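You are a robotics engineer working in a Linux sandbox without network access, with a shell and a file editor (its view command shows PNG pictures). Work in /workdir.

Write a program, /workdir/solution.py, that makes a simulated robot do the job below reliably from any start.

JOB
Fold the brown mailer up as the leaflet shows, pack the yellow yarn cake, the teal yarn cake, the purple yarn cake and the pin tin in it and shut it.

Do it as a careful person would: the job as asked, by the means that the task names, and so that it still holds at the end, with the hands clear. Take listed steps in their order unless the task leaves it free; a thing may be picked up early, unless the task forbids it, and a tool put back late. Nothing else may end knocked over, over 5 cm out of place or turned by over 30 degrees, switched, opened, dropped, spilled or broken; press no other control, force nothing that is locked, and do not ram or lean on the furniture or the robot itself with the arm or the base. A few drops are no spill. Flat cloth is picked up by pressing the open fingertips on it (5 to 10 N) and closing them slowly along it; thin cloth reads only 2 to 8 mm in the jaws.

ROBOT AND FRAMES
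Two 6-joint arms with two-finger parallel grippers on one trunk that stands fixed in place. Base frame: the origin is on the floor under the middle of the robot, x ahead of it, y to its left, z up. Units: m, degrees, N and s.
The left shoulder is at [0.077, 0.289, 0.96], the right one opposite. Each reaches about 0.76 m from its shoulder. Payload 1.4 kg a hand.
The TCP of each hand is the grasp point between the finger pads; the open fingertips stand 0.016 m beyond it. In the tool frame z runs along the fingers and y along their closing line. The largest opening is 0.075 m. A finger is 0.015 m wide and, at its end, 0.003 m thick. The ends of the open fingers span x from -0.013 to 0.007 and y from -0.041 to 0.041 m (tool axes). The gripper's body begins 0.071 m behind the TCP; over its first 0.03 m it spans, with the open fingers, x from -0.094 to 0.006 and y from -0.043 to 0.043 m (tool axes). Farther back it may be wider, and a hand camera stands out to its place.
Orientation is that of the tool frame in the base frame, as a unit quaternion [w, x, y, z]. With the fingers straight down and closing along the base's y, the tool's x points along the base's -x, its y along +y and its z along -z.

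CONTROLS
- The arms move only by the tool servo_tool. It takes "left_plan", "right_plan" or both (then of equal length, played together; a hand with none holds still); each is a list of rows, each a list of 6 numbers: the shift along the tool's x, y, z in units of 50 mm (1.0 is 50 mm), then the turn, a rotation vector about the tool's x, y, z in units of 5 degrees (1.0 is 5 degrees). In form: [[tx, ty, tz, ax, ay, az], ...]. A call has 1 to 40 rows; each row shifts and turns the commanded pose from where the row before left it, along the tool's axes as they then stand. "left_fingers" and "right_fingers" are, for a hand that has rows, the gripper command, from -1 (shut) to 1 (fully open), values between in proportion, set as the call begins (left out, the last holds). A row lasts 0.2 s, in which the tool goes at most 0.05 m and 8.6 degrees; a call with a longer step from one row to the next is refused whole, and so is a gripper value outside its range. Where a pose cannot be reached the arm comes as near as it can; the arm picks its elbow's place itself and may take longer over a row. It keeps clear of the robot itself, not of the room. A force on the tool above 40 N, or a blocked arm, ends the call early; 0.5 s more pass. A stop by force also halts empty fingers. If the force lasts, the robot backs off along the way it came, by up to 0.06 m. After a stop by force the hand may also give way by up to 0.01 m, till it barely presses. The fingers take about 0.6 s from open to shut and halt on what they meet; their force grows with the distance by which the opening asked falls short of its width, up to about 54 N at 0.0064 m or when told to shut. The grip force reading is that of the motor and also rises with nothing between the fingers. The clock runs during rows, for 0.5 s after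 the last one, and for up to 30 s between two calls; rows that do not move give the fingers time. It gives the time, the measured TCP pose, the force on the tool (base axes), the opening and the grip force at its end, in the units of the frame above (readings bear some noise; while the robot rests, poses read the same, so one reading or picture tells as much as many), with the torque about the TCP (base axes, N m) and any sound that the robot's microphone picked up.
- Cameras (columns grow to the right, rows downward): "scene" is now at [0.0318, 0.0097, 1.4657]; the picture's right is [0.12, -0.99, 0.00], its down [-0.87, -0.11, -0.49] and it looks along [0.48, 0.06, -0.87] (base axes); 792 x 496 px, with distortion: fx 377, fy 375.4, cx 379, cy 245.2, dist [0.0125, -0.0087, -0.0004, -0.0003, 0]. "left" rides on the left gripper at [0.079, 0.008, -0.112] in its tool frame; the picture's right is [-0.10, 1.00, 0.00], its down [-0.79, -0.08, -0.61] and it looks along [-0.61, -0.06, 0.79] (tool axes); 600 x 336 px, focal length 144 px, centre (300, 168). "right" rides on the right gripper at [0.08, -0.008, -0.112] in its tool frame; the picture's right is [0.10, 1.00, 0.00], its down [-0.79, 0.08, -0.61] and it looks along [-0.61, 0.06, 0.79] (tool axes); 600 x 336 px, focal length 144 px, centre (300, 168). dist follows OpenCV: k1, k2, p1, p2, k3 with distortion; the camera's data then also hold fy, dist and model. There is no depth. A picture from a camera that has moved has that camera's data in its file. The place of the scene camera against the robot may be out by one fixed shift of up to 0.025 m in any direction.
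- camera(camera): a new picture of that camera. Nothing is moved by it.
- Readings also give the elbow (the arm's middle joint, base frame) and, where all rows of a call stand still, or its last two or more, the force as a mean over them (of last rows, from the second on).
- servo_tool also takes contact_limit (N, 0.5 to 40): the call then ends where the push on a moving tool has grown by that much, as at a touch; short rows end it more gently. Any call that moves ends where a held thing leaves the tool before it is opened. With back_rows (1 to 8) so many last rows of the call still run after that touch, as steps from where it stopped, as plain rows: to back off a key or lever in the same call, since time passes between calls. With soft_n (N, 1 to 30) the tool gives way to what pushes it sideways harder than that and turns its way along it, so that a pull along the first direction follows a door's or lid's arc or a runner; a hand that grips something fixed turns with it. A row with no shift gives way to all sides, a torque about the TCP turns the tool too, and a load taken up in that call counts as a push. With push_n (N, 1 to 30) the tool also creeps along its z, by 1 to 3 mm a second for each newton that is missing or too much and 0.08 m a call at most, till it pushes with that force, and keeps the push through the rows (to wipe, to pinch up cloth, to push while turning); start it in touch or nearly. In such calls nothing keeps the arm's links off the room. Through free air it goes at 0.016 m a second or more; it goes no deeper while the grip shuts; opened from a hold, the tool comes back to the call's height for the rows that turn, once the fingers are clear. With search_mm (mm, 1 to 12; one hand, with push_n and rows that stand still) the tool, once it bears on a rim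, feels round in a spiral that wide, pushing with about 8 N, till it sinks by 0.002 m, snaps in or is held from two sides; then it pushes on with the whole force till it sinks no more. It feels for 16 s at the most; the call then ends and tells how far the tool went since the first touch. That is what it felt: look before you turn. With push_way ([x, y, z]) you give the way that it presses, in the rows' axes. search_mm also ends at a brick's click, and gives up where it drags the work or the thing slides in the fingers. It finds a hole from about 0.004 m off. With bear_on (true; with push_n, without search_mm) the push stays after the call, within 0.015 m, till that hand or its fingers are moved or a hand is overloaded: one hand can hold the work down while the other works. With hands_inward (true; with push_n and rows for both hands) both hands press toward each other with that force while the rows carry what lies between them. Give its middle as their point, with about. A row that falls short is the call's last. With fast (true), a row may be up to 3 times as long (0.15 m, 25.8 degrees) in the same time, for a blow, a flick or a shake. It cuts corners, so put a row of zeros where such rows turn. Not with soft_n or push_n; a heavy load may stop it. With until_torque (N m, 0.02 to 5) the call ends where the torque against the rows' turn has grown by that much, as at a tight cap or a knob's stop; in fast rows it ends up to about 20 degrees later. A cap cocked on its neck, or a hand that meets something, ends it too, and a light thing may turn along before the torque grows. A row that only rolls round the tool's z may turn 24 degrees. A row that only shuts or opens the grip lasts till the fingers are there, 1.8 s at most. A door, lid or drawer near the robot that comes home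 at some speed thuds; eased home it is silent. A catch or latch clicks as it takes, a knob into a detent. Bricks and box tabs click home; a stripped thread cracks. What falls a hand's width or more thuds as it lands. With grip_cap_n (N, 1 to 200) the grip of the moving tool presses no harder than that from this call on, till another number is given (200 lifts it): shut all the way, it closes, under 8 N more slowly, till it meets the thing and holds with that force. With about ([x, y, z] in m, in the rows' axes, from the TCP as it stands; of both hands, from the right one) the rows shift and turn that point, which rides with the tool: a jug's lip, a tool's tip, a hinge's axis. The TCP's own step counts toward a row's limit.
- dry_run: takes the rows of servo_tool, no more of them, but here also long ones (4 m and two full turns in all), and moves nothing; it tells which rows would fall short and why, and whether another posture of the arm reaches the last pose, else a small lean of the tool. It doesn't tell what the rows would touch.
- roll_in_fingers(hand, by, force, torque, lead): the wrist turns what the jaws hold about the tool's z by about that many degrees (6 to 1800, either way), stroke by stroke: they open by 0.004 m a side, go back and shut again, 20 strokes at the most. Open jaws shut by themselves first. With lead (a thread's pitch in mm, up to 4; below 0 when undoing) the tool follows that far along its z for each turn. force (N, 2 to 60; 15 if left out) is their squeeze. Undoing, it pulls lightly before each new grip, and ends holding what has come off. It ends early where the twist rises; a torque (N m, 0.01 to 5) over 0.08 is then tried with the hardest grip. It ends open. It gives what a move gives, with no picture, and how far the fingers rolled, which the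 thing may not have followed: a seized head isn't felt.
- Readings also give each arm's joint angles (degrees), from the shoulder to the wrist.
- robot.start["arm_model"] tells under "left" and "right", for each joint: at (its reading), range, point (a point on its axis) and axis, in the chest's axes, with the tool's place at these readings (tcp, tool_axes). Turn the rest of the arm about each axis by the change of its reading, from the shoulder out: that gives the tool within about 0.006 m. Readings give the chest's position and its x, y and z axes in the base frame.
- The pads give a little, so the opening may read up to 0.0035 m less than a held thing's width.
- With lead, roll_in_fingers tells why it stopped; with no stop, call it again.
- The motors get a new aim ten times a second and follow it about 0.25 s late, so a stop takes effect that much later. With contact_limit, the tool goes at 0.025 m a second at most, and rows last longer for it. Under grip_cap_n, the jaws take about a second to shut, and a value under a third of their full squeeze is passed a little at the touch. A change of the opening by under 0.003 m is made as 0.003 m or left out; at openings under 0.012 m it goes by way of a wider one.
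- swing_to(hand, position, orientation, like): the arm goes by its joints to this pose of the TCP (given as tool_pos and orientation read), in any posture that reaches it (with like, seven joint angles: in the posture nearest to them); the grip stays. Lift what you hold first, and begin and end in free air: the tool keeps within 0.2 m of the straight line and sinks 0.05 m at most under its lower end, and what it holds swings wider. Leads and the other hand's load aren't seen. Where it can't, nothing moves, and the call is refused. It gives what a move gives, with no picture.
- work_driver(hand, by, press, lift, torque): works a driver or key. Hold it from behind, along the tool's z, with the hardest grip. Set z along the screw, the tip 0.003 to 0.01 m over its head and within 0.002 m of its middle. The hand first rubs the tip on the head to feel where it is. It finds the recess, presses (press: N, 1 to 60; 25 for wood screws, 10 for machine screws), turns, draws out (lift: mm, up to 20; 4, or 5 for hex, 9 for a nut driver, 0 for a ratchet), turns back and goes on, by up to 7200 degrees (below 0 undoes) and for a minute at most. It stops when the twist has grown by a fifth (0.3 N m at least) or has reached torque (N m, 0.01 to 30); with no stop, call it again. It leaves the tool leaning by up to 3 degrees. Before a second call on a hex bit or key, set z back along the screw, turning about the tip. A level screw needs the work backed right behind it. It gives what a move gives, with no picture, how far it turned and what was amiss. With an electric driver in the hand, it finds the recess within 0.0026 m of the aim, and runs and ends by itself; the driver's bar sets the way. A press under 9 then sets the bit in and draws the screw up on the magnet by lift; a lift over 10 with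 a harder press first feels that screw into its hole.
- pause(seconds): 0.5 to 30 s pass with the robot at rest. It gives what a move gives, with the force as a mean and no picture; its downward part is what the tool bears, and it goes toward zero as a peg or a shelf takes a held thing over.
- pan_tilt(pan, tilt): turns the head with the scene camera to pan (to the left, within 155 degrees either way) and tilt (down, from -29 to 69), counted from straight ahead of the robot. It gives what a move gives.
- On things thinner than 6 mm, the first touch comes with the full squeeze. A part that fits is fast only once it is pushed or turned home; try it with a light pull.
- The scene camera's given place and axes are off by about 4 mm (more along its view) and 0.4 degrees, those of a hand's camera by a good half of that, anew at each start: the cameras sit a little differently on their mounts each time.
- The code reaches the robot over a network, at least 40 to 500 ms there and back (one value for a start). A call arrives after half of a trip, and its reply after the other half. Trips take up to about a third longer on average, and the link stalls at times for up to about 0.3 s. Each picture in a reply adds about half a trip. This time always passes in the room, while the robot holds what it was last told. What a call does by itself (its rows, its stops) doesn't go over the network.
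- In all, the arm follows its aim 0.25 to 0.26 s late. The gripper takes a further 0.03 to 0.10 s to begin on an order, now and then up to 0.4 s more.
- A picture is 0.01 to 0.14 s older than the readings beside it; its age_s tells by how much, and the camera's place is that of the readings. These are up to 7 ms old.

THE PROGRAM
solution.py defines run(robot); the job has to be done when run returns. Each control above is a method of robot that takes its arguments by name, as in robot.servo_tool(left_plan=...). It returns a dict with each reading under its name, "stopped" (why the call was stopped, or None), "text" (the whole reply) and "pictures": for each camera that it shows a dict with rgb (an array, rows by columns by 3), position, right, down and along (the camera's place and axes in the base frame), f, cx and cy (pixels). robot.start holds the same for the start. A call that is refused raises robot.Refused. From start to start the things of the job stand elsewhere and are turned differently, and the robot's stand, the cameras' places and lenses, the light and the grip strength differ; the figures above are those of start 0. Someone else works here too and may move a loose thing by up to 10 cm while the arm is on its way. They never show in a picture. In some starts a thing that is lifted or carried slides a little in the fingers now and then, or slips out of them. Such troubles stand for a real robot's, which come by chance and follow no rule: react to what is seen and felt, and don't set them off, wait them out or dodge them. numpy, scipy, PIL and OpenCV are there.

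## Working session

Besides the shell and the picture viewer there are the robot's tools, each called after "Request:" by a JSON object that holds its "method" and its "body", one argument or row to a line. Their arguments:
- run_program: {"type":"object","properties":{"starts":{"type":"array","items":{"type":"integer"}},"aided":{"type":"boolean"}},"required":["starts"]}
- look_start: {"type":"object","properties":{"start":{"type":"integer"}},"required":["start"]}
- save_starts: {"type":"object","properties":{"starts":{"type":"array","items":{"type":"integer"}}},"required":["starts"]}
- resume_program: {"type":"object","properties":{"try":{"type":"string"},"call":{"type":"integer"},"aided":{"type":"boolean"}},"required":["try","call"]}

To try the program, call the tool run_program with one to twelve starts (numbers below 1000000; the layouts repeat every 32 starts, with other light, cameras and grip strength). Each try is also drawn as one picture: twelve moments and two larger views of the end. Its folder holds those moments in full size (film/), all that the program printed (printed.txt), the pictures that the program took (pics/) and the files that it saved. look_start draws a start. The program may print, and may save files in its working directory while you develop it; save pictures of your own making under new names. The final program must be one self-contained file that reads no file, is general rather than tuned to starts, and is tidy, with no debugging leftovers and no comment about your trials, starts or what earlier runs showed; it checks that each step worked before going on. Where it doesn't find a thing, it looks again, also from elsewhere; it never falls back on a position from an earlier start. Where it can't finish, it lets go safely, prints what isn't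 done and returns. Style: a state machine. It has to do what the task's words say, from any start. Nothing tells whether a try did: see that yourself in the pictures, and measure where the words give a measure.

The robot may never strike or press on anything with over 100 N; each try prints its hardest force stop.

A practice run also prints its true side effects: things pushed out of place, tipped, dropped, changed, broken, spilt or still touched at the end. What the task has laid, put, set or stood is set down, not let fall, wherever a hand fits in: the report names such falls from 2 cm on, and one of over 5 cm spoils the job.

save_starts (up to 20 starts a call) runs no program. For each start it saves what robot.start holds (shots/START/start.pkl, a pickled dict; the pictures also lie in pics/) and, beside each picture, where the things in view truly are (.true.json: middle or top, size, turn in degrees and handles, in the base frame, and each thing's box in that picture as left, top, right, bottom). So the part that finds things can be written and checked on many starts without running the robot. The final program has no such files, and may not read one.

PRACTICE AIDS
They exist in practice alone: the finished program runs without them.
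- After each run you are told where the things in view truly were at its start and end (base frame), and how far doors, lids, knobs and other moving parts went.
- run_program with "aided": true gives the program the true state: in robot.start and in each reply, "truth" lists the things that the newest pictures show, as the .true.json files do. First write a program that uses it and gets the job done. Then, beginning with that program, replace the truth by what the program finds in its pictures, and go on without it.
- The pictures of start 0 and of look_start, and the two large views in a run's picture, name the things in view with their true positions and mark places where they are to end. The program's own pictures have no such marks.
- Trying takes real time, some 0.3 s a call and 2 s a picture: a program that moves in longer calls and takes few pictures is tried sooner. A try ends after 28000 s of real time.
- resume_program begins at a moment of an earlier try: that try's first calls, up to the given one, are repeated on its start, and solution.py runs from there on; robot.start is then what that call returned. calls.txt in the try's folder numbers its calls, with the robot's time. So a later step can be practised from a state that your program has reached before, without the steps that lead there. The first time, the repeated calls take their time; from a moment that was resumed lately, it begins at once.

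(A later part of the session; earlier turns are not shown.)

```bash
cd /workdir; cat src/f_fold.py src/g_pack.py
```

```text
# ---------------------------------------------------------------- folding the tray

STOP = 140  # a crease that is held here for some seconds springs back to about square
STIFF = {"front": 3.1, "back": 3.1, "lid": 2.8, "tuck": 2.6, "ear": 0.8, "wing": 1.1}  # N mm for a degree


def spring(stiffness, angle, rest=0):
    """The torque (N mm) with which a crease resists at this angle: it yields beyond some ten degrees."""
    return stiffness * max(0, min(angle - rest, 0.42 * angle + 6))


def bend(angles, name, angle, x, y, axes, rest=0, extra=0, opening=0, finger=None):
    """The aim at which a fingertip, on the outside of a panel at (x, y), holds its crease at this angle."""
    frame, shift = panel_frames({**angles, name: angle})[name]
    _, point, axis, _ = PANELS[name]
    radius = np.linalg.norm(np.cross(vec(x, y, CARD / 2) - point, axis))
    force = spring(STIFF[name.split()[-1]], angle, rest) / radius + extra
    return *touching(frame @ vec(x, y, 0) + shift, -frame[:, 2], axes, opening, finger), force * frame[:, 2]


def check_crease(rig, name, least, *guesses):
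    """Look how far a crease stays folded; it has to be at least so far."""
    angle = look(rig, *({name: guess} for guess in guesses))[name]
    if angle < least:
        raise Failure(f"the {name} stands at {angle:.0f} degrees only")


def look_held(rig, held):
    """Find the mailer while a hand holds these creases at these angles; they spring back afterwards."""
    shape = dict(rig.shape)
    look(rig, held, spread=2)
    rig.shape = shape


def pry(rig, hand, crease, length, axes, tilt):
    """Raise a flap a little: one finger pins the card just behind its crease, the other levers its edge up."""
    outward, wide, press = sided(hand, 0, 1, 0), length + 10, 18
    level, corner = -132 / length, UP * (CARD / 2 + 6.5 * abs(axes[2, 0]))
    closing = axes[:, 1] * np.sign(axes[:, 1] @ outward)

    def aim(height, angle, down=0, share=0):
        lever = rx(SIDE[hand] * angle)
        arm = lever @ (corner - 1.2 * outward + closing * length / 2)
        force = -down * (UP + outward * bool(share) * np.interp(angle, (0, 30), (0.15, 0)))
        return crease + UP * (CARD / 2 + height) + arm, lever @ axes, np.r_[force, np.cross(arm, down * UP) * share]

    work(rig, hand, aim(35, level), wide, step=30, grip_cap_n=200)
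    work(rig, hand, aim(6, level), step=8)
    rig.settle([hand], 1, 3)
    work(rig, hand, aim(0, level), step=3, hold=1)
    work(rig, hand, [aim(0, level, 7), aim(0, level, press, 0.4)], least=2)
    work(rig, hand, aim(0, level, press, 0.4), length - 2.2, hold=3, steady=True)
    work(rig, hand, aim(0, level + 2, press, 1), least=3, hold=0, steady=True)
    work(rig, hand, [aim(0, 12, press, 1), aim(0, tilt, press, 1)], step=8, hold=12, steady=True)
    work(rig, hand, aim(3, tilt), wide, least=4)
    lift_off(rig, hand)


def pry_flap(rig, hand, flap):
    """Lift a flap's edge off the table, so that a finger gets under it later."""
    name, lean = f"{hand} {flap}", np.interp(SIDE[hand] * rig.belief["box"][1], (-100, -30), (20, 0))
    crease, length, lean, tilt = {"wing": ((179, 87.2), 43.8, 38, 32), "inner": ((0, 158.1), 50.4, lean, 42)}[flap]
    pry(rig, hand, sided(hand, *crease, 0), length, stance(hand, lean), tilt)
    rig.move({hand: rig.goal[hand]})
    view = rig.view(hand)
    park(rig, hand)
    guesses = [{name: angle} for angle in (tilt / 2.2, 0, 50)]
    look(rig, *guesses)
    look_closely(rig, view, *guesses)
    if rig.shape[name] < tilt / 4:
        raise Failure(f"the {name} stands at {rig.shape[name]:.0f} degrees only")


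SCOOP = stance("right", 62, 75, -15)


def scoop_lid(rig):
    """Run the right hand's lower finger along the table, under the lifted wing and on under the lid."""
    def under(x, y, z):
        return touching(vec(x, y, z), UP, SCOOP, 72, -UP)

    work(rig, "right", under(150, -165, 40), 72, step=30)
    work(rig, "right", under(150, -143, 0.5), step=10)
    work(rig, "right", [under(150, -110, 0.5), (*under(148, -64, 4), vec(0, 1.5, 0))], step=6)


def lift_front(rig):
    """Pin the front wall flat and tilt all the rest of the blank up by its lid, which bends the crease between them."""
    def tilted(angle, y=-64):
        hinge = PANELS["front"][1]
        point = hinge + ry(-angle) @ (on_panel({"back": angle / 3, "lid": angle / 10}, "lid", 146, y, 0) - hinge)
        normal = ry(-1.43 * angle) @ UP
        return *touching(point, -normal, ry(-min(0.7 * angle, 40)) @ SCOOP, 72, -UP), 0.6 * normal

    hold_down(rig, "left", -78, 40, stance("left", 25, 75, 90))
    scoop_lid(rig)
    work(rig, "right", [tilted(angle) for angle in (10, 25, 40, 55)], step=10, hold=15)
    work(rig, "right", [tilted(angle)[:2] for angle in (40, 25, 8)] + [tilted(4, -165)[:2]], step=12)
    lift_off(rig, "right")
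    lift_off(rig, "left")
    park(rig, *HANDS)
    check_crease(rig, "front", 15, 25, 0)


def raise_back(rig):
    """Scoop the lid up by its wing, which raises the back wall, and then crease that wall from behind."""
    hand = "right"

    def lifted(angle, radius, y=64):
        return bend({}, "back", angle, 54 + radius, -y, ry(-min(0.5 * angle, 40)) @ SCOOP, opening=72, finger=-UP)

    def pushed(angle, radius=46, y=68, toward=90, extra=0):
        return bend({}, "back", angle, 54 + radius, -y, stance(hand, 52, toward, toward - 90), 50, extra)

    rest = rig.belief.angles()["back"]
    hold_down(rig, "left", -25, 30, stance("left", 42, 0, 90))
    if rest < 30:
        scoop_lid(rig)
        rising = (10, 92), (25, 85), (40, 78), (57, 70), (75, 65), (90, 62), (105, 62)
        follow(rig, hand, [lifted(*stage) for stage in rising])
        rig.reading = rig.robot.pause(seconds=1.5)
        work(rig, hand, [lifted(75, 65), lifted(50, 70)[:2], lifted(35, 80)[:2], lifted(35, 80, 150)[:2]], step=12)
    else:
        work(rig, hand, above(pushed(6, 95, 190, 80), 50), 0, step=30)
    work(rig, hand, pushed(6, 95, 160, 80), 0, step=12)
    work(rig, hand, [pushed(6, 95, toward=80), pushed(30, 65), pushed(55, 52)] +
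         [pushed(angle) for angle in (75, 90, 105, 120, STOP)], step=10)
    work(rig, hand, pushed(STOP, extra=3), least=3, hold=30)
    work(rig, hand, [pushed(120), pushed(100)[:2], pushed(65)[:2], pushed(55, 60, 170)[:2]], step=12)
    lift_off(rig, hand)
    lift_off(rig, "left")
    park(rig, *HANDS)
    check_crease(rig, "back", 62, 75, 50, 25, 0)


def raise_front(rig):
    """Get one of the open fingers behind the front wall's lifted edge and press the wall over to its stop."""
    hand, opening, slant, rest = "right", 50, 14, rig.belief.angles()["front"]

    def pushed(angle, extra=0):
        axes = ry(-slant) @ stance(hand, 45, 90, 90)
        corner = on_panel({"front": angle}, "front", -106.5, -38, 0) - ry(max(angle - 90, -slant)) @ UP * 11
        force = (spring(STIFF["front"], angle, rest) / 45 + extra) * ry(angle) @ UP
        return corner - 6.5 * axes[:, 0] + ry(-slant)[:, 0] * opening / 2, axes, force

    place, axes, _ = pushed(max(rest - 8, 15))
    outside = place - vec(12, 0, 0), axes
    work(rig, hand, above(outside, 50), opening, step=30)
    hold_down(rig, "left", 10, 25, stance("left", 45, 90, 90))
    work(rig, hand, outside, step=10)
    follow(rig, hand, [pushed(angle) for angle in np.linspace(max(rest - 8, 15), STOP, 10)])
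    work(rig, hand, pushed(STOP, extra=8.5), least=3, hold=50)
    work(rig, hand, [pushed(120), pushed(100)[:2], pushed(66)[:2]], step=12)
    lift_off(rig, hand)
    lift_off(rig, "left")
    park(rig, *HANDS)
    check_crease(rig, "front", 62, 80, 50, 25)
    rig.shape["front"] = 76  # seen edge-on from the head, it shows no more than that it has passed the check


def hold_front(rig, hand):
    """Pinch the front wall and press it on the table: that holds the mailer and keeps the wall upright."""
    grip = front_grip(hand, rig.belief.angles()["front"])
    pinch(rig, hand, above(grip, 55), grip, 28, 20)
    work(rig, hand, (*front_grip(hand, 87), -8 * UP), least=3)
    look_held(rig, {"front": 87})


EAR_STANCES = {"front": (vec(38, 55, 90), vec(48, 100, 90)), "back": (vec(22, 62, -83), vec(31, 60, -74))}
EAR_APPROACHES = {"front": [(-10, 36, 38)], "back": [(12, 40, 40), (12, 32, 6), (8, 8, 2)]}
EAR_PATH = ((-26, 18), (0, 18), (30, 18), (60, 18), (90, 18), (112, 18), (STOP, 17), (115, 16), (95, 16), (62, 16))


def push_ear(rig, hand, approach, aims):
    """Fold an ear over with the shut fingertips and hold it there for some seconds.

    The approach counts from the first aim; the last three aims let the ear spring back.
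    """
    way = [(aims[0][0] + sided(hand, *offset), aims[0][1]) for offset in approach]
    work(rig, hand, way[0], 0, step=25, hold=1)
    work(rig, hand, way[1:] + aims[:1], step=12, hold=0)
    work(rig, hand, aims[1:-3], step=8, hold=0)
    rig.reading = rig.robot.pause(seconds=5)
    work(rig, hand, aims[-3:], step=8)
    lift_off(rig, hand)


def fold_ears(rig, hand):
    """Fold both ears of one side in while the other hand holds the front wall."""
    hold_front(rig, OTHER[hand])
    for wall, way in (("back", 1), ("front", -1)):
        first, last = EAR_STANCES[wall]
        aims = [bend(rig.belief.angles(), f"{hand} {wall} ear", angle, way * (54 + height),
                     SIDE[hand] * np.interp(angle, (100, STOP), (129, 133)),
                     stance(hand, *first + (last - first) * np.clip(angle / 90, 0, 1)),
                     rest=0 if i < 7 else 80, extra=wall == "front" and angle == STOP)
                for i, (angle, height) in enumerate(EAR_PATH)]
        push_ear(rig, hand, EAR_APPROACHES[wall], aims)
    park(rig, hand)
    let_go(rig, OTHER[hand])
    rig.shape.update({"back": min(rig.shape["back"], 72), hand + " front ear": 90})
    check_crease(rig, hand + " back ear", 60, 82, 40, 0)


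def side_creases(hand, *angles):
    """The angles of a side's three creases: of the outer wall, of the narrow rim and of the inner wall."""
    return {f"{hand} {name}": angle for name, angle in zip(("outer", "rim", "inner"), angles)}


def side_aim(hand, angles, radius, tilt, lean, opening, finger, force=0):
    """The aim at which the inner (-1) or outer (1) fingertip holds a side at these angles, bearing on its inner wall."""
    frame, shift = panel_frames(side_creases(hand, *angles))[hand + " inner"]
    axes = rx(-SIDE[hand] * tilt) @ stance(hand, lean)
    place = frame @ sided(hand, 0, 158.1 + radius, 0) + shift
    push = force * frame @ sided(hand, 0, 0.2 * (finger < 0), 1)
    return *touching(place, -frame[:, 2], axes, opening, sided(hand, 0, finger, 0)), push


def raise_side(rig, hand, most):
    """Scoop a side up until its outer wall stands; it sinks back about half way."""
    def under(y, z):
        return touching(sided(hand, 0, y, z), UP, rx(-SIDE[hand] * 62) @ stance(hand, 18), 60, -UP)

    rising = ((10, 0, 22), 18), ((25, 2, 26), 18), ((45, 6, 30), 20), ((68, 11, 35), 24), ((most, 17, 39), 28)
    sinking = (68, 11, 35), (50, 7, 31), (30, 3, 27)
    hold_front(rig, OTHER[hand])
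    work(rig, hand, under(228, 40), 60, step=30)
    work(rig, hand, under(222, 1.5), step=10)
    work(rig, hand, under(190, 1.5), step=6)
    work(rig, hand, [side_aim(hand, angles, 30, 62, lean, 60, 1, 0.8) for angles, lean in rising], step=8, hold=20)
    work(rig, hand, [side_aim(hand, angles, 30, 62, 28, 60, 1) for angles in sinking], step=10)
    lift_off(rig, hand)
    park(rig, hand)
    let_go(rig, OTHER[hand])
    rig.shape[hand + " inner"] = 20
    check_crease(rig, hand + " outer", 32, 47, 20, 0)


def ear_grip(hand, back, ear=90):
    """The pose in which the fingers pinch a folded back ear."""
    name = hand + " back ear"
    frame, shift = panel_frames({"back": back, name: ear})[name]
    square = panel_frames({"back": 90, name: 90})[name][0]
    return frame @ sided(hand, 84, 123, CARD / 2) + shift, frame @ square.T @ stance(hand, 48)


def hold_back_ear(rig, hand):
    """Pinch a back ear, which lets the hand hold the mailer down and draw the back wall upright."""
    angles = rig.belief.angles()
    grip = ear_grip(hand, angles["back"], angles[hand + " back ear"])
    pinch(rig, hand, above(grip, 60), grip, 30, 20)
    work(rig, hand, (*ear_grip(hand, 78), -7 * UP), least=3)
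    look_held(rig, {"back": 78, hand + " back ear": 90})


def hold_side(rig, hand):
    """Pinch a finished side wall and press it on the table."""
    grip = sided(hand, -7, 94.8, 41), stance(hand, 57)
    pinch(rig, hand, (grip[0] + vec(-8, 0, 80), grip[1]), grip, 30, 15, 10)
    work(rig, hand, (*grip, -7 * UP), least=3)
    look(rig)


# The ways of rolling a side over: the angles of its three creases, the fingertip's distance from the rim, the
# hand's tilt, its opening, the finger that bears and its push.
FIRST_ROLL = [((25, 0, 24), 24, 50, 40, -1, 0), ((40, 0, 24), 22, 50, 40, -1, 1), ((57, 0, 24), 20, 48, 40, -1, 1.5),
              ((75, 0, 24), 18, 46, 40, -1, 2), ((89, 0, 24), 17, 44, 40, -1, 3), ((90, 20, 26), 16, 40, 40, -1, 6),
              ((90, 45, 28), 16, 32, 40, -1, 6), ((90, 65, 30), 16, 24, 40, -1, 6), ((90, 85, 32), 16, 15, 34, -1, 6),
              ((90, 88, 50), 19, 8, 27, -1, 5), ((90, 82, 75), 22, 3, 19, -1, 3)]
SECOND_ROLL = [((15, 0, 0), -16, 45, 40, 1, 0), ((45, 0, 0), -16, 45, 40, 1, 1), ((70, 0, 0), -14, 40, 34, 1, 2),
               ((90, 0, 0), -8, 30, 28, 1, 3), ((90, 55, 60), 9, 18, 22, -1, 6), ((90, 85, 60), 9, 10, 19, -1, 13),
               ((90, 82, 75), 22, 3, 19, -1, 3)]
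TWISTS = (10, 60), (17, 72), (24, 80), (32, 84)  # the pinch's turn, and the force of the couple that turns it


def roll_over(rig, hand, first):
    """Push a side's outer wall upright and roll its inner wall over the ears.

    The fingertip bears close to the rim, so that the rim's crease gives before the inner wall's does.
    """
    stages = FIRST_ROLL if rig.shape[hand + " rim"] + rig.shape[hand + " inner"] < 60 else SECOND_ROLL
    aims = [side_aim(hand, angles, radius, tilt, 40, *rest) for angles, radius, tilt, *rest in stages]
    work(rig, hand, above(aims[0], 60), 40, step=30, grip_cap_n=200)
    work(rig, hand, aims[0], step=15)
    for aim, (angles, _, _, opening, *_) in zip(aims[1:], stages[1:]):
        work(rig, hand, aim, opening, step=8, least=3 if angles[1] else 1, hold=2 * bool(angles[1]))
        if first and 50 < angles[1] < 70:
            work(rig, OTHER[hand], (*ear_grip(OTHER[hand], 87), -7 * UP), least=3)


def twist_aim(hand, reach, twist, down=0, couple=0):
    """The aim of a pinch that reaches so far down the doubled side wall and is turned inwards by this angle.

    The outer pad bears on the wall's top while the inner fingertip drags the inner wall down.
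    """
    sine, cosine, thick = np.sin(twist * RAD), np.cos(twist * RAD), 9.8
    axes = rx(SIDE[hand] * twist) @ stance(hand, 38)
    depth = (reach + thick * sine) / cosine
    opening = thick * cosine + depth * sine
    place = sided(hand, 0, 99.7 - thick, 57.6 - depth) + sided(hand, 0, cosine, sine) * opening / 2
    return place, axes, vec(0, 0, -down, SIDE[hand] * couple * min(reach, 28), 0, 0)


def look_at_side(rig, hand):
    """Look whether a side that was rolled stands or has sprung back; gives the creases that its tabs lock."""
    square = {"front", "back", *(f"{hand} {name}" for name in ("front ear", "back ear", "outer", "rim", "inner"))}
    sprung = side_creases(hand, 52, 40, 68), side_creases(hand, 48, 0, 24)
    look(rig, dict.fromkeys(square - rig.locked, 90), *sprung, spread=6)
    return square


def roll_side(rig, hand, first):
    """Roll an inner wall over, pinch the doubled wall and twist it till the tabs click into the floor.

    If they do not, a deeper grip follows; once they have, one more grip drives them all the way in.
    """
    if hand + " rim" in rig.shape:
        look_at_side(rig, hand)
    (hold_back_ear if first else hold_side)(rig, OTHER[hand])
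    rig.shape.setdefault(hand + " rim", 0)
    if rig.shape[hand + " outer"] < 78:
        roll_over(rig, hand, first)
    else:
        work(rig, hand, [above(twist_aim(hand, 22, 0), 60), twist_aim(hand, 22, 0)], 24, step=20, grip_cap_n=200)
    for grip in range(3):
        seated = grip > 0 and rig.clicks > 0
        reach = 35 if grip and not seated else 22
        if grip:
            work(rig, hand, twist_aim(hand, reach, 0, 2), 20, least=4)
        work(rig, hand, twist_aim(hand, reach, 0, 5, 10), 0, hold=8, grip_cap_n=200)
        if not grip:
            let_go(rig, OTHER[hand])
        work(rig, hand, [twist_aim(hand, reach, twist, 13, couple) for twist, couple in TWISTS], least=3, hold=15)
        work(rig, hand, twist_aim(hand, reach, 26, 6, 27), 0, least=4, hold=3, grip_cap_n=15)
        work(rig, hand, twist_aim(hand, reach, 20, 1), 30, least=3, hold=1)
        if seated or grip and not rig.clicks:
            break
    work(rig, hand, twist_aim(hand, 22, 0), 34, least=3, hold=1, grip_cap_n=200)
    lift_off(rig, hand)
    park(rig, hand)
    square = look_at_side(rig, hand)
    if not rig.clicks or rig.shape[hand + " outer"] < 78:
        raise Failure(f"the tabs of the {hand} wall did not click into the floor")
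    rig.locked, rig.clicks = rig.locked | square, 0


# ---------------------------------------------------------------- packing

SLOTS = [(20, 57), (-3, 19), (20, -19), (-3, -57)]  # a zigzag that leaves room for the wings and the tuck flap


def pack(rig):
    """Put the thing that stands farthest to the left, or lies astray in the tray, into the tray's next free place."""
    site, slot = rig.site, SLOTS[len(rig.site.packed)]
    locate(rig, *set(THINGS) - set(site.packed))
    name = max(site.things, key=lambda name: (in_tray(rig, site.things[name]), site.things[name][1]))
    if not best_grip(rig, nearer_hand(site.things[name]), name, site.things[name]):
        put_aside(rig, name, lambda points: apart(points, rig.belief["box"], ROOMS[LOCKED]))
    hand, astray = nearer_hand(site.things[name]), in_tray(rig, site.things[name])
    grip = take(rig, hand, name)
    goal, short = (tray_grip(rig, hand, name, (slot[0], slot[1] - gap)) for gap in (0, 5 * bool(site.packed)))
    entry = placed(rig, around(sided(hand, -25, 205, 0), name, stance(hand, LEAN, 90, 90)))[0][:2]
    way = [above(grip, 40)] if astray else low_way(rig, entry) + [(entry[0] + UP * 72, goal[1])]
    haul(rig, way + [above(short, 64)], step=20)
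    rig.settle([hand], 1.5, 2)
    haul(rig, above(short, 3), step=8, hold=0)
    set_down(rig, goal, 7)
    rig.move({hand: (rig.goal[hand][0] + sided(hand, -30, 40, 40), goal[1])}, step=20, hold=0)
    park(rig, hand)
    del site.things[name]
    look(rig)
    foot = find_thing(rig.seen, rig.belief, site, name, rig.belief["box"], (130, 160))
    if foot is not None and np.linalg.norm(np.ravel(seen_from(rig.belief["box"], [foot])) - slot) > 12:
        site.things[name] = foot
        raise Failure(f"the {name} did not come to stand in its place")
    site.packed.append(name)
```

```bash
cd /workdir; cat src/h_lid.py src/i_run.py; cat dev/dv.py; cat dev/ed.py
```

```text
# ---------------------------------------------------------------- the lid

TRAY = {"front": 90, "back": 90, **{f"{hand} {name}": 90 for hand in HANDS
                                    for name in ("front ear", "back ear", "outer", "rim", "inner")}}
WING_PATH = (0, 119), (30, 116), (60, 113), (90, 114), (120, 118), (157, 119), (157, 119)  # angle, fingertip's y
STRADDLE = 36  # the opening in which the fingers keep the tuck flap folded under the lid


def tuck_aim(hand, lid, tuck, tilt, opening, finger, rest, radius=33, lean=38):
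    """The aim at which the front (-1) or rear (1) fingertip holds the tuck flap, pushing towards the lid's hinge."""
    corner = on_panel({**TRAY, "lid": lid, "tuck": tuck}, "tuck", 211.5 + radius, 0, 0)
    axes = ry(-tilt) @ stance(hand, lean, 90, 90)
    place = corner + 6.5 * axes[:, 0] * np.sign(axes[2, 0]) - ry(-tilt)[:, 0] * finger * opening / 2
    push = spring(STIFF["tuck"], tuck, rest) / (radius * np.sin(max(tuck, 40) * RAD)) * unit(vec(54, 0, 54.6) - corner)
    return place + sided(hand, 0, 10, 0), axes, push + ry(-lid) @ vec(-spring(STIFF["lid"], lid) / 100, 0, 0)


def tuck_pinch(hand, lid, tuck):
    return tuck_aim(hand, lid, tuck, min(lid + tuck, 72), CARD, 1, 0, 24, 46)[:2]


def pinch_tuck(rig, hand):
    angles = rig.belief.angles()
    grip = tuck_pinch(hand, angles["back"] + angles["lid"] - 90, angles["tuck"])
    pinch(rig, hand, above(grip, 50), grip, 40, 200)


def fold_wing(rig, hand):
    """Fold a wing of the upright lid forward while the other hand holds the lid by its tuck flap."""
    holder, least = OTHER[hand], 86 if rig.shape.get(hand + " wing", 0) < 75 else 82
    first, last = vec(56, 88, 0), vec(53, 55, -35)
    pinch_tuck(rig, holder)
    gripped = rig.tip(holder)[0]

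    def pushed(angle, y=119, rest=0, offset=(0, 0, 0)):
        """The aim follows the lid, which leans as far as the hand that holds it gives way."""
        axes = stance(hand, *first + (last - first) * np.clip(angle / 90, 0, 1))
        place, axes, push = bend(TRAY, hand + " wing", angle, 170, SIDE[hand] * y, axes, rest)
        return place + sided(hand, *offset) + (rig.tip(holder)[0] - gripped) * (0.6, 1, 0), axes, push

    work(rig, holder, (*tuck_pinch(holder, 0, 0), -6 * UP), least=3)
    work(rig, hand, pushed(-20, offset=(4, 40, 0))[:2], 0, step=25, hold=1)
    work(rig, hand, pushed(-20), step=12, hold=0)
    for stage in WING_PATH:
        work(rig, hand, pushed(*stage), step=8, hold=0)
        rig.settle([hand], 3, 3)
    rig.reading = rig.robot.pause(seconds=9)
    work(rig, hand, [pushed(angle, rest=80) for angle in (120, 95, 62)], step=8)
    lift_off(rig, hand)
    park(rig, hand)
    let_go(rig, holder)
    check_crease(rig, hand + " wing", least, 91, 60, 20)


def crease_tuck(rig, hand):
    """Turn the pinched flap as far as the wrist goes and lean the lid back under it; then set the lid upright again."""
    def folding(lid, tuck):
        pull = spring(STIFF["tuck"], tuck) + spring(STIFF["lid"], -lid)
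        return *tuck_pinch(hand, lid, tuck), ry(-lid) @ vec(pull / 104, 0, -2)

    hold_side(rig, OTHER[hand])
    pinch_tuck(rig, hand)
    work(rig, hand, [folding(*stage) for stage in ((0, 30), (0, 55), (-8, 78), (-24, 96), (-40, 112))], step=10, hold=25)
    work(rig, hand, [tuck_pinch(hand, *stage) for stage in ((-20, 80), (0, 62), (12, 58), (24, 48))], step=10, hold=8)
    work(rig, hand, tuck_pinch(hand, 4, 60), step=10)
    place, axes = rig.goal[hand]
    rig.move({hand: (place, axes)}, {hand: 30}, hold=3)
    rig.move({hand: [(place - axes[:, 2] * 50, axes), (place - axes[:, 2] * 50 + UP * 45, axes)]}, step=15)
    park(rig, hand)
    let_go(rig, OTHER[hand])
    tuck = look_from_side(rig, *({"lid": 0, "tuck": tuck} for tuck in (62, 35, 5)))["tuck"]
    if tuck < 50:
        raise Failure(f"the tuck flap stands at {tuck:.0f} degrees only")


def lid_aim(hand, lid, tilt, opening, force):
    """The aim at which the rear fingertip presses the lid down."""
    corner = on_panel({**TRAY, "lid": lid}, "lid", 178, SIDE[hand] * 10, 0)
    axes = ry(-tilt) @ stance(hand, 38, 90, 90)
    return corner + 6.5 * axes[:, 0] * np.sign(axes[2, 0]) - ry(-tilt)[:, 0] * opening / 2, axes, -force * UP


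def lid_angle(rig):
    """Look how far the lid is down."""
    guesses = ({"lid": lid, "tuck": tuck} for lid, tuck in ((90, 90), (68, 103), (45, 68), (22, 68), (2, 64)))
    return look_from_side(rig, *guesses)["lid"]


def press_lid(rig, hand, opening):
    """Press on the lid, harder if it sticks, until it is down; hold it there to set its crease."""
    for force in (8, 14, 20):
        work(rig, hand, lid_aim(hand, 91, -6, opening, force), least=3)
        rig.reading = rig.robot.pause(seconds=7)
        if rig.miss(hand)[2] > -2:
            break
    work(rig, hand, lid_aim(hand, 90, -6, opening, 0), least=3)
    lift_off(rig, hand)
    park(rig, hand)


def lower_lid(rig, hand, start):
    """Bring the straddled lid down step by step, pressing harder while its wings rub on the walls."""
    push = 1.5
    for lid in (*np.linspace(start, 73, 7)[1:], 73, 73, 73):
        work(rig, hand, (*tuck_aim(hand, lid, 118, lid - 28, STRADDLE, -1, 62)[:2], -push * UP), step=8, least=2, hold=0)
        lag = -rig.miss(hand)[2]
        push = np.clip(push + (lag - 2) / 3, 1.5, 9)
        if lid == 73 and lag < 5:
            break
    if lag > 10:
        raise Failure("the lid does not go down")


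def tuck_in(rig, hand):
    """Roll the tuck flap under between the fingers, lower it behind the front wall and let it spring against it."""
    rest = lid_angle(rig)
    if rest > 55 and rig.shape["tuck"] > 84:
        return
    if rest > 32:
        raise Failure("the lid hangs too low for the fingers to roll its tuck flap under")
    upright = rest < 12
    if upright:
        arrange(rig, LOCKED)
        hold_side(rig, OTHER[hand])
    first = tuck_aim(hand, rest, 50, rest - 10, 46, -1, 62)
    work(rig, hand, above(first, 60), 46, step=30)
    work(rig, hand, first, step=8)
    rig.settle([hand], 1, 3)
    for lid, tuck, tilt in ((6, 65, -12), (7, 80, -14), (7, 97, -17), (8, 114, -20)):
        work(rig, hand, tuck_aim(hand, rest + lid, tuck, rest + tilt, 46, -1, 62), step=6)
    last = tuck_aim(hand, rest + 9, 116, rest - 20, STRADDLE, -1, 62)
    work(rig, hand, last, STRADDLE, hold=3)
    work(rig, hand, (*last[:2], -UP), least=3)
    if upright:
        let_go(rig, OTHER[hand])
    lower_lid(rig, hand, rest + 10)
    for lid, tilt, opening in ((79, 36, STRADDLE), (82, 20, 37), (84, 0, 39), (88, -6, 54)):
        work(rig, hand, lid_aim(hand, lid, tilt, opening, 6), opening, step=8)
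    press_lid(rig, hand, 54)
    if lid_angle(rig) < 55 or rig.shape["tuck"] < 84:
        raise Failure("the tuck flap did not go in behind the front wall")


def shut_lid(rig, hand):
    """Press the lid again if it still stands proud of the walls."""
    if rig.shape["lid"] < 85:
        touch = lid_aim(hand, rig.shape["lid"], -6, 0, 0)
        work(rig, hand, above(touch, 40), 0, step=30)
        work(rig, hand, touch, step=8)
        press_lid(rig, hand, 0)
        if lid_angle(rig) < 85:
            raise Failure(f"the lid stands at {rig.shape['lid']:.0f} degrees only")


# ---------------------------------------------------------------- the state machine

STATES = {  # for each state: the stage whose work place it needs, its action and the action's arguments
    "find the blank": (None, survey),
    "gauge the arms": (None, calibrate),
    "gauge the arms at the work place": (FLAT, calibrate),
    "lift the lid's edge": (FLAT, pry_flap, "right", "wing"),
    "lift the right edge": (FLAT, pry_flap, "right", "inner"),
    "lift the left edge": (FLAT, pry_flap, "left", "inner"),
    "lift the front edge": (FLAT, lift_front),
    "raise the back wall": (FLAT, raise_back),
    "raise the front wall": (RAISED, raise_front),
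    "fold the right ears in": (RAISED, fold_ears, "right"),
    "fold the left ears in": (RAISED, fold_ears, "left"),
    "raise the left wall": (RAISED, raise_side, "left", 76),
    "raise the right wall": (RAISED, raise_side, "right", 88),
    "roll the right wall over": (RAISED, roll_side, "right", True),
    "roll the left wall over": (LOCKED, roll_side, "left", False),
    **{f"pack the {count} thing": (LOCKED, pack) for count in ("first", "second", "third", "fourth")},
    "fold the left wing": (PACKED, fold_wing, "left"),
    "fold the right wing": (PACKED, fold_wing, "right"),
    "fold the tuck flap": (LOCKED, crease_tuck, "left"),
    "tuck the lid in": (None, tuck_in, "left"),
    "press the lid shut": (None, shut_lid, "left"),
}
TRIES = 4


def withdraw(rig):
    """Put down what is carried, take all push off, let go and park both hands."""
    try:
        if rig.carried and holds(rig, rig.carried[0]):
            hand, _, grip = rig.carried
            rig.goal[hand] = rig.tip(hand)
            haul(rig, [above(rig.tip(hand), 15), above(grip, max(40, rig.tip(hand)[0][2] - grip[0][2]))], step=15)
            set_down(rig, grip)
    finally:
        rig.carried = None
    for hand in HANDS:
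        if np.linalg.norm(rig.tip(hand)[0] - parking(hand)[0]) > 30:
            rig.goal[hand] = rig.tip(hand)
            let_go(rig, hand, min(75, rig.width(hand) + 20))


def play(rig, todo):
    """Go through the states in order; one that fails is entered again once the hands are clear."""
    failures, troubles = 0, (Failure, rig.robot.Refused, ArithmeticError, ValueError)
    while todo and failures < TRIES:
        stage, action, *arguments = STATES[todo[0]]
        try:
            if failures:
                withdraw(rig)
            if stage is not None:
                arrange(rig, stage)
            action(rig, *arguments)
            todo, failures = todo[1:], 0
        except troubles as trouble:
            print(f"Could not {todo[0]}: {trouble}")
            failures += 1
    if todo:
        try:
            withdraw(rig)
        except troubles as trouble:
            print(f"Could not take the hands away: {trouble}")
        print("Not done: " + "; ".join(todo))
    else:
        print("The mailer is folded, packed and shut.")


def run(robot):
    play(Rig(robot), list(STATES))
import sys,glob,pickle,time,os
for _f in sorted(glob.glob('/workdir/src/*.py')): exec(compile(open(_f).read(),_f,'exec'))
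np.set_printoptions(precision=1,suppress=True,linewidth=200)
TN={'front wall':'front','back wall':'back','lid':'lid','tuck flap':'tuck'}
for a in HANDS: TN.update({a+' outer wall':a+' outer',a+' wall top':a+' rim',a+' inner wall':a+' inner',a+' front ear':a+' front ear',a+' back ear':a+' back ear',a+' lid wing':a+' wing'})
SHORT={n:(n if ' ' not in n else n[0].upper()+''.join(w[0] for w in n.split()[1:])) for n in CREASES}
class Spy:
    """wraps robot; keeps truth"""
    def __init__(s,robot):
        s.r=robot;s.start=robot.start;s.Refused=robot.Refused;s.T={};s.ang={};s.fresh={};s.n=0;s.note(robot.start)
    def note(s,r):
        tr=r.get('truth') or []
        if isinstance(tr,dict): tr=tr['things']
        if tr: s.fresh={}
        for t in tr:
            n=t['name'].replace('brown mailer ','');s.T[n]=t
            if n in TN: s.ang[TN[n]]=s.fresh[TN[n]]=t['now']
        ex=[l for l in r['text'].split('\n') if l and not l.startswith(('time','left_','right_','chest','head','left joints','right joints','truth','camera','picture','stops so','every row','right hand would','left hand would'))]
        if (ex or r['stopped']) and not r.get('pictures'): print(f'   ![{s.n}]',r['stopped'],[e[:160] for e in ex])
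    def __getattr__(s,k):
        f=getattr(s.r,k)
        def g(**kw):
            r=f(**kw);s.n+=1;s.note(r);return r
        return g
    def box(s):
        t=s.T['brown mailer'];return vec(t['centre'][0]*1000,t['centre'][1]*1000,wrap(t['yaw']+90))
    def say(s):
        t=s.T['brown mailer']
        said=s.__dict__.setdefault('said',{});new=[n for n in CREASES if n in s.fresh and abs(s.fresh[n]-said.get(n,0))>.9];said.update({n:s.fresh[n] for n in new})
        return f"box{s.box()}"+(f" t{t['tilt']} " if t['tilt'] else ' ')+' '.join(f'{SHORT[n]}:{s.fresh[n]:.0f}' for n in new)
def overlay(rig,view,S=2):
    b=rig.belief;pose=b.camera_on_box(view)
    im=cv2.resize(view.rgb,None,fx=S,fy=S,interpolation=cv2.INTER_CUBIC).clip(0,255).astype(np.uint8)
    for n,(Q,o) in panel_frames(b.angles()).items():
        W=clip_near(np.c_[PANELS[n][3],np.full(len(PANELS[n][3]),1.5)]@Q.T+o,pose)
        if len(W): cv2.polylines(im,[np.round(((view.project(W,pose)+.5)*S-.5)*8).astype(np.int32)],True,(0,0,255),1,cv2.LINE_AA,3)
    if hasattr(b,'last'):
        for p in b.last['targets']: cv2.circle(im,tuple(np.round((p+.5)*S-.5).astype(int)),1,(0,255,0),-1)
    return im
def W(rig,p,R):
    o,F=rig.belief.box();return o+F@np.array(p,float),F@R
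def peek(rig,tag='',cam='scene'):
    v=rig.view(cam);print(f'[{rig.robot.n}] {tag}',rig.robot.say());return v
exec('class _L:\n'+open('/workdir/dev/load.txt').read());Rig.load=_L.load
def br(rig,h,tag,off=0):
    o,F=rig.belief.box();p,R=rig.tip(h);g=rig.goal[h]
    print(f"{tag} {h[0]}{F.T@(p+R[:,1]*off-o)} d{np.round(F.T@(p-g[0]))} L{F.T@rig.load(h)} w{rig.width(h):.1f}",end=' | ')

def ang_(rig,tag,*names):
    rig.view('scene');print(f'[{rig.robot.n}]',tag,{SHORT[n]:rig.robot.fresh.get(n) for n in names},rig.robot.box())

def true_box(rig):
    rig.belief.reset(WHERE['box'],rig.robot.box(),[1,1,.3])
def A(rig,tag='',cam='scene'):
    rig.view(cam);print(f'[{rig.robot.n}]',tag,rig.robot.say())

import atexit
SNAPS={}
def snap(rig):
    if isinstance(rig.robot,Spy):
        d={k:v for k,v in rig.__dict__.items() if k not in('robot','belief','seen','width')};d['site']=d.get('site') and d['site'].__dict__
        d['reading']={k:v for k,v in d['reading'].items() if k not in('pictures','truth')}
        SNAPS[rig.robot.n]=pickle.dumps((rig.robot.n,rig.robot.T,rig.robot.ang,d,{k:v for k,v in rig.belief.__dict__.items() if k!='last'}))
def _hook(name):
    f=getattr(Rig,name)
    def g(self,*a,**k):
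        snap(self);return f(self,*a,**k)
    setattr(Rig,name,g)
for _n in('move','view','settle'): _hook(_n)
def dev(f):
    def run(robot):
        box=[]
        try: f(robot,box)
        except Failure as e: print('FAILURE',e)
        finally:
            if box and sys.exc_info()[0] is None: snap(box[0]);print('END call',box[0].robot.n)
            pickle.dump(SNAPS,open('states.pkl','wb'))
    return run
def resume(robot,box,run,call):
    n,T,ang,d,b=pickle.loads(pickle.load(open(glob.glob(f'/workdir/runs/{run:03d}_*/states.pkl')[0] if isinstance(run,int) else f'/workdir/runs/{run}/states.pkl','rb'))[call])
    robot.start=d['reading']
    spy=Spy(robot);spy.n=n;spy.T=T;spy.ang=ang
    rig=Rig(spy);rig.__dict__.update(d);rig.belief.__dict__.update(b);box.append(rig)
    if 'shape' not in d: rig.shape={n:a for n,a in rig.belief.angles().items() if a>10}
    if 'locked' not in d: rig.locked={n for n,a in rig.shape.items() if a in(89,90)} if rig.shape.get('right rim')==90 else set()
    if rig.site: site=Site.__new__(Site);site.__dict__.update(rig.site);rig.site=site
    if rig.site: site.places=Site(site.table,(site.front,site.right),(site.corner,rotvec(site.axes)[2])).places
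    return rig

LOG=[]
def log(*a): LOG.append(' '.join(map(str,a)));open('log.txt','w').write('\n'.join(LOG)+'\n')
_print=print
def print(*a,**k):
    if os.getcwd().startswith("/workdir") and not os.path.basename(os.getcwd())[:3].isdigit() and sys.argv[0].endswith(".py") and "dev" in sys.argv[0]: return _print(*a,**k)
    log(*a)
    if str(a[0]).startswith(('Could','Not done','The mailer','END','FAIL')) : _print(*a,**k)
_look=look
def look(rig,*g,**k):
    out=_look(rig,*g,**k);s=rig.robot
    if isinstance(s,Spy) and s.T:
        e=rig.belief['box']-s.box();e[2]=wrap(e[2]);said=s.__dict__.setdefault('said2',{})
        new=[n for n in CREASES if n in s.fresh and (abs(s.fresh[n]-said.get(n,(0,0))[0])>1.5 or abs(out[n]-said.get(n,(0,0))[1])>2.5)]
        said.update({n:(s.fresh[n],out[n]) for n in new})
        hid=[n for n in CREASES if n not in s.fresh and abs(out[n]-said.get(n,(0,0))[1])>2.5];said.update({n:(said.get(n,(0,0))[0],out[n]) for n in hid})
        log(f"  [{s.n}] box{s.box()} e{e}",*[f'{SHORT[n]}:{s.fresh[n]:.0f}/{out[n]:.0f}' for n in new],*[f'{SHORT[n]}:?/{out[n]:.0f}' for n in hid])
    return out
def _wrap(name,f):
    def g(rig,*a):
        snap(rig);log(f'[{rig.robot.n}] t{rig.reading["time"]:.0f} >> {name}');f(rig,*a)
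    return g
for _k,(_n,_f,*_a) in STATES.items(): STATES[_k]=(_n,_wrap(_k,_f),*_a)
_take=take
def take(rig,hand,name,lean=LEAN):
    g=_take(rig,hand,name,lean);s=rig.robot
    log(f'  [{s.n}] took {name} {hand} w{rig.width(hand):.1f} at',rig.site.things[name][:2],'e',(rig.site.things[name][:2]-vec(*s.T[name]['centre'][:2])*1000) if name in s.T else '');return g
_slide=slide
def slide(rig,leg):
    log(f'  [{rig.robot.n}] slide',leg[0],leg[-1]);_slide(rig,leg)
_tow=tow
def tow(rig,leg):
    log(f'  [{rig.robot.n}] tow',leg[0],leg[-1]);_tow(rig,leg)
_lc=look_closely
def look_closely(rig,v,*g):
    out=_lc(rig,v,*g);log(f'  [{rig.robot.n}] close',out,*[f'{SHORT[k]}:{rig.robot.ang.get(k)}/{rig.shape.get(k,0):.0f}' for k in g[0]]);return out
def states(first=None,last=None):
    S=list(STATES);i=0 if first is None else [k for k,n in enumerate(S) if first in n][0];j=len(S) if last is None else [k for k,n in enumerate(S) if last in n][0]+1
    return S[i:j]
def fresh(robot,box):
    rig=Rig(Spy(robot));box.append(rig);return rig
_pack=pack
def _packlog(rig):
    _pack(rig);n=rig.site.packed[-1];s=rig.robot
    if n in s.T: log('   packed',n,np.ravel(seen_from(s.box(),[vec(*s.T[n]['centre'])*1000])),s.T[n].get('tilt'))
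for _k in STATES:
    if _k.startswith('pack'): STATES[_k]=(STATES[_k][0],_wrap(_k,_packlog))

_pry=pry
def pry(rig,hand,*a):
    ws=[];_w=work
    def w(*a,**k):
        _w(*a,**k);ws.append(f"{rig.width(hand):.1f}:{rig.reading[hand+'_finger_force']:.0f}")
    globals()['work']=w
    try: h=_pry(rig,hand,*a)
    finally: globals()['work']=_w
    log('   pry',*ws[4:7])

def resumes(robot,box,*cases):
    for run,call,*rest in cases:
        d=pickle.loads(pickle.load(open(f'/workdir/runs/{run}/states.pkl','rb'))[call])[3]
        if abs(d['reading']['time']-robot.start['time'])<3: return resume(robot,box,run,call),rest
    raise Failure('no such case %s'%robot.start['time'])
_lower=lower_lid
def lower_lid(rig,hand,start):
    _w=work;out=[]
    def w(*a,**k):
        _w(*a,**k);out.append(f'{-rig.push[hand][2]:.0f}:{-rig.miss(hand)[2]:.0f}')
    globals()['work']=w
    try: _lower(rig,hand,start)
    finally: globals()['work']=_w;log('   lower',*out)

def traced(rig,f,names,cams=('scene','right'),hand='right'):
    _w=work
    def w(rig_,h,*a,**k):
        _w(rig_,h,*a,**k)
        if rig.tip(h)[0][2]>800: return
        got={}
        for c in cams: rig.view(c);got.update(rig.robot.fresh)
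        o,F=rig.belief.box()
        log(f'[{rig.robot.n}] {h[0]} m{F.T@rig.miss(hand) if rig.goal[hand] else ""} w{rig.width(hand):.1f}',*[f'{SHORT[n]}:{got[n]:.0f}' for n in names if n in got],rig.robot.box(),rig.clicks)
    globals()['work']=w
    try: f()
    finally: globals()['work']=_w
RN=['right outer','right rim','right inner','right front ear','right back ear','front','back','right wing']
def sub(f,a,b,n=1):
    f='/workdir/src/'+f if '/' not in f else f
    s=open(f).read();assert s.count(a)>=1,(f,a);assert n==0 or s.count(a)==n,(f,a,s.count(a));open(f,'w').write(s.replace(a,b))
def between(f,a,b,new):
    f='/workdir/src/'+f if '/' not in f else f
    s=open(f).read();i=s.index(a);j=s.index(b,i) if b else len(s);open(f,'w').write(s[:i]+new+s[j:])
```

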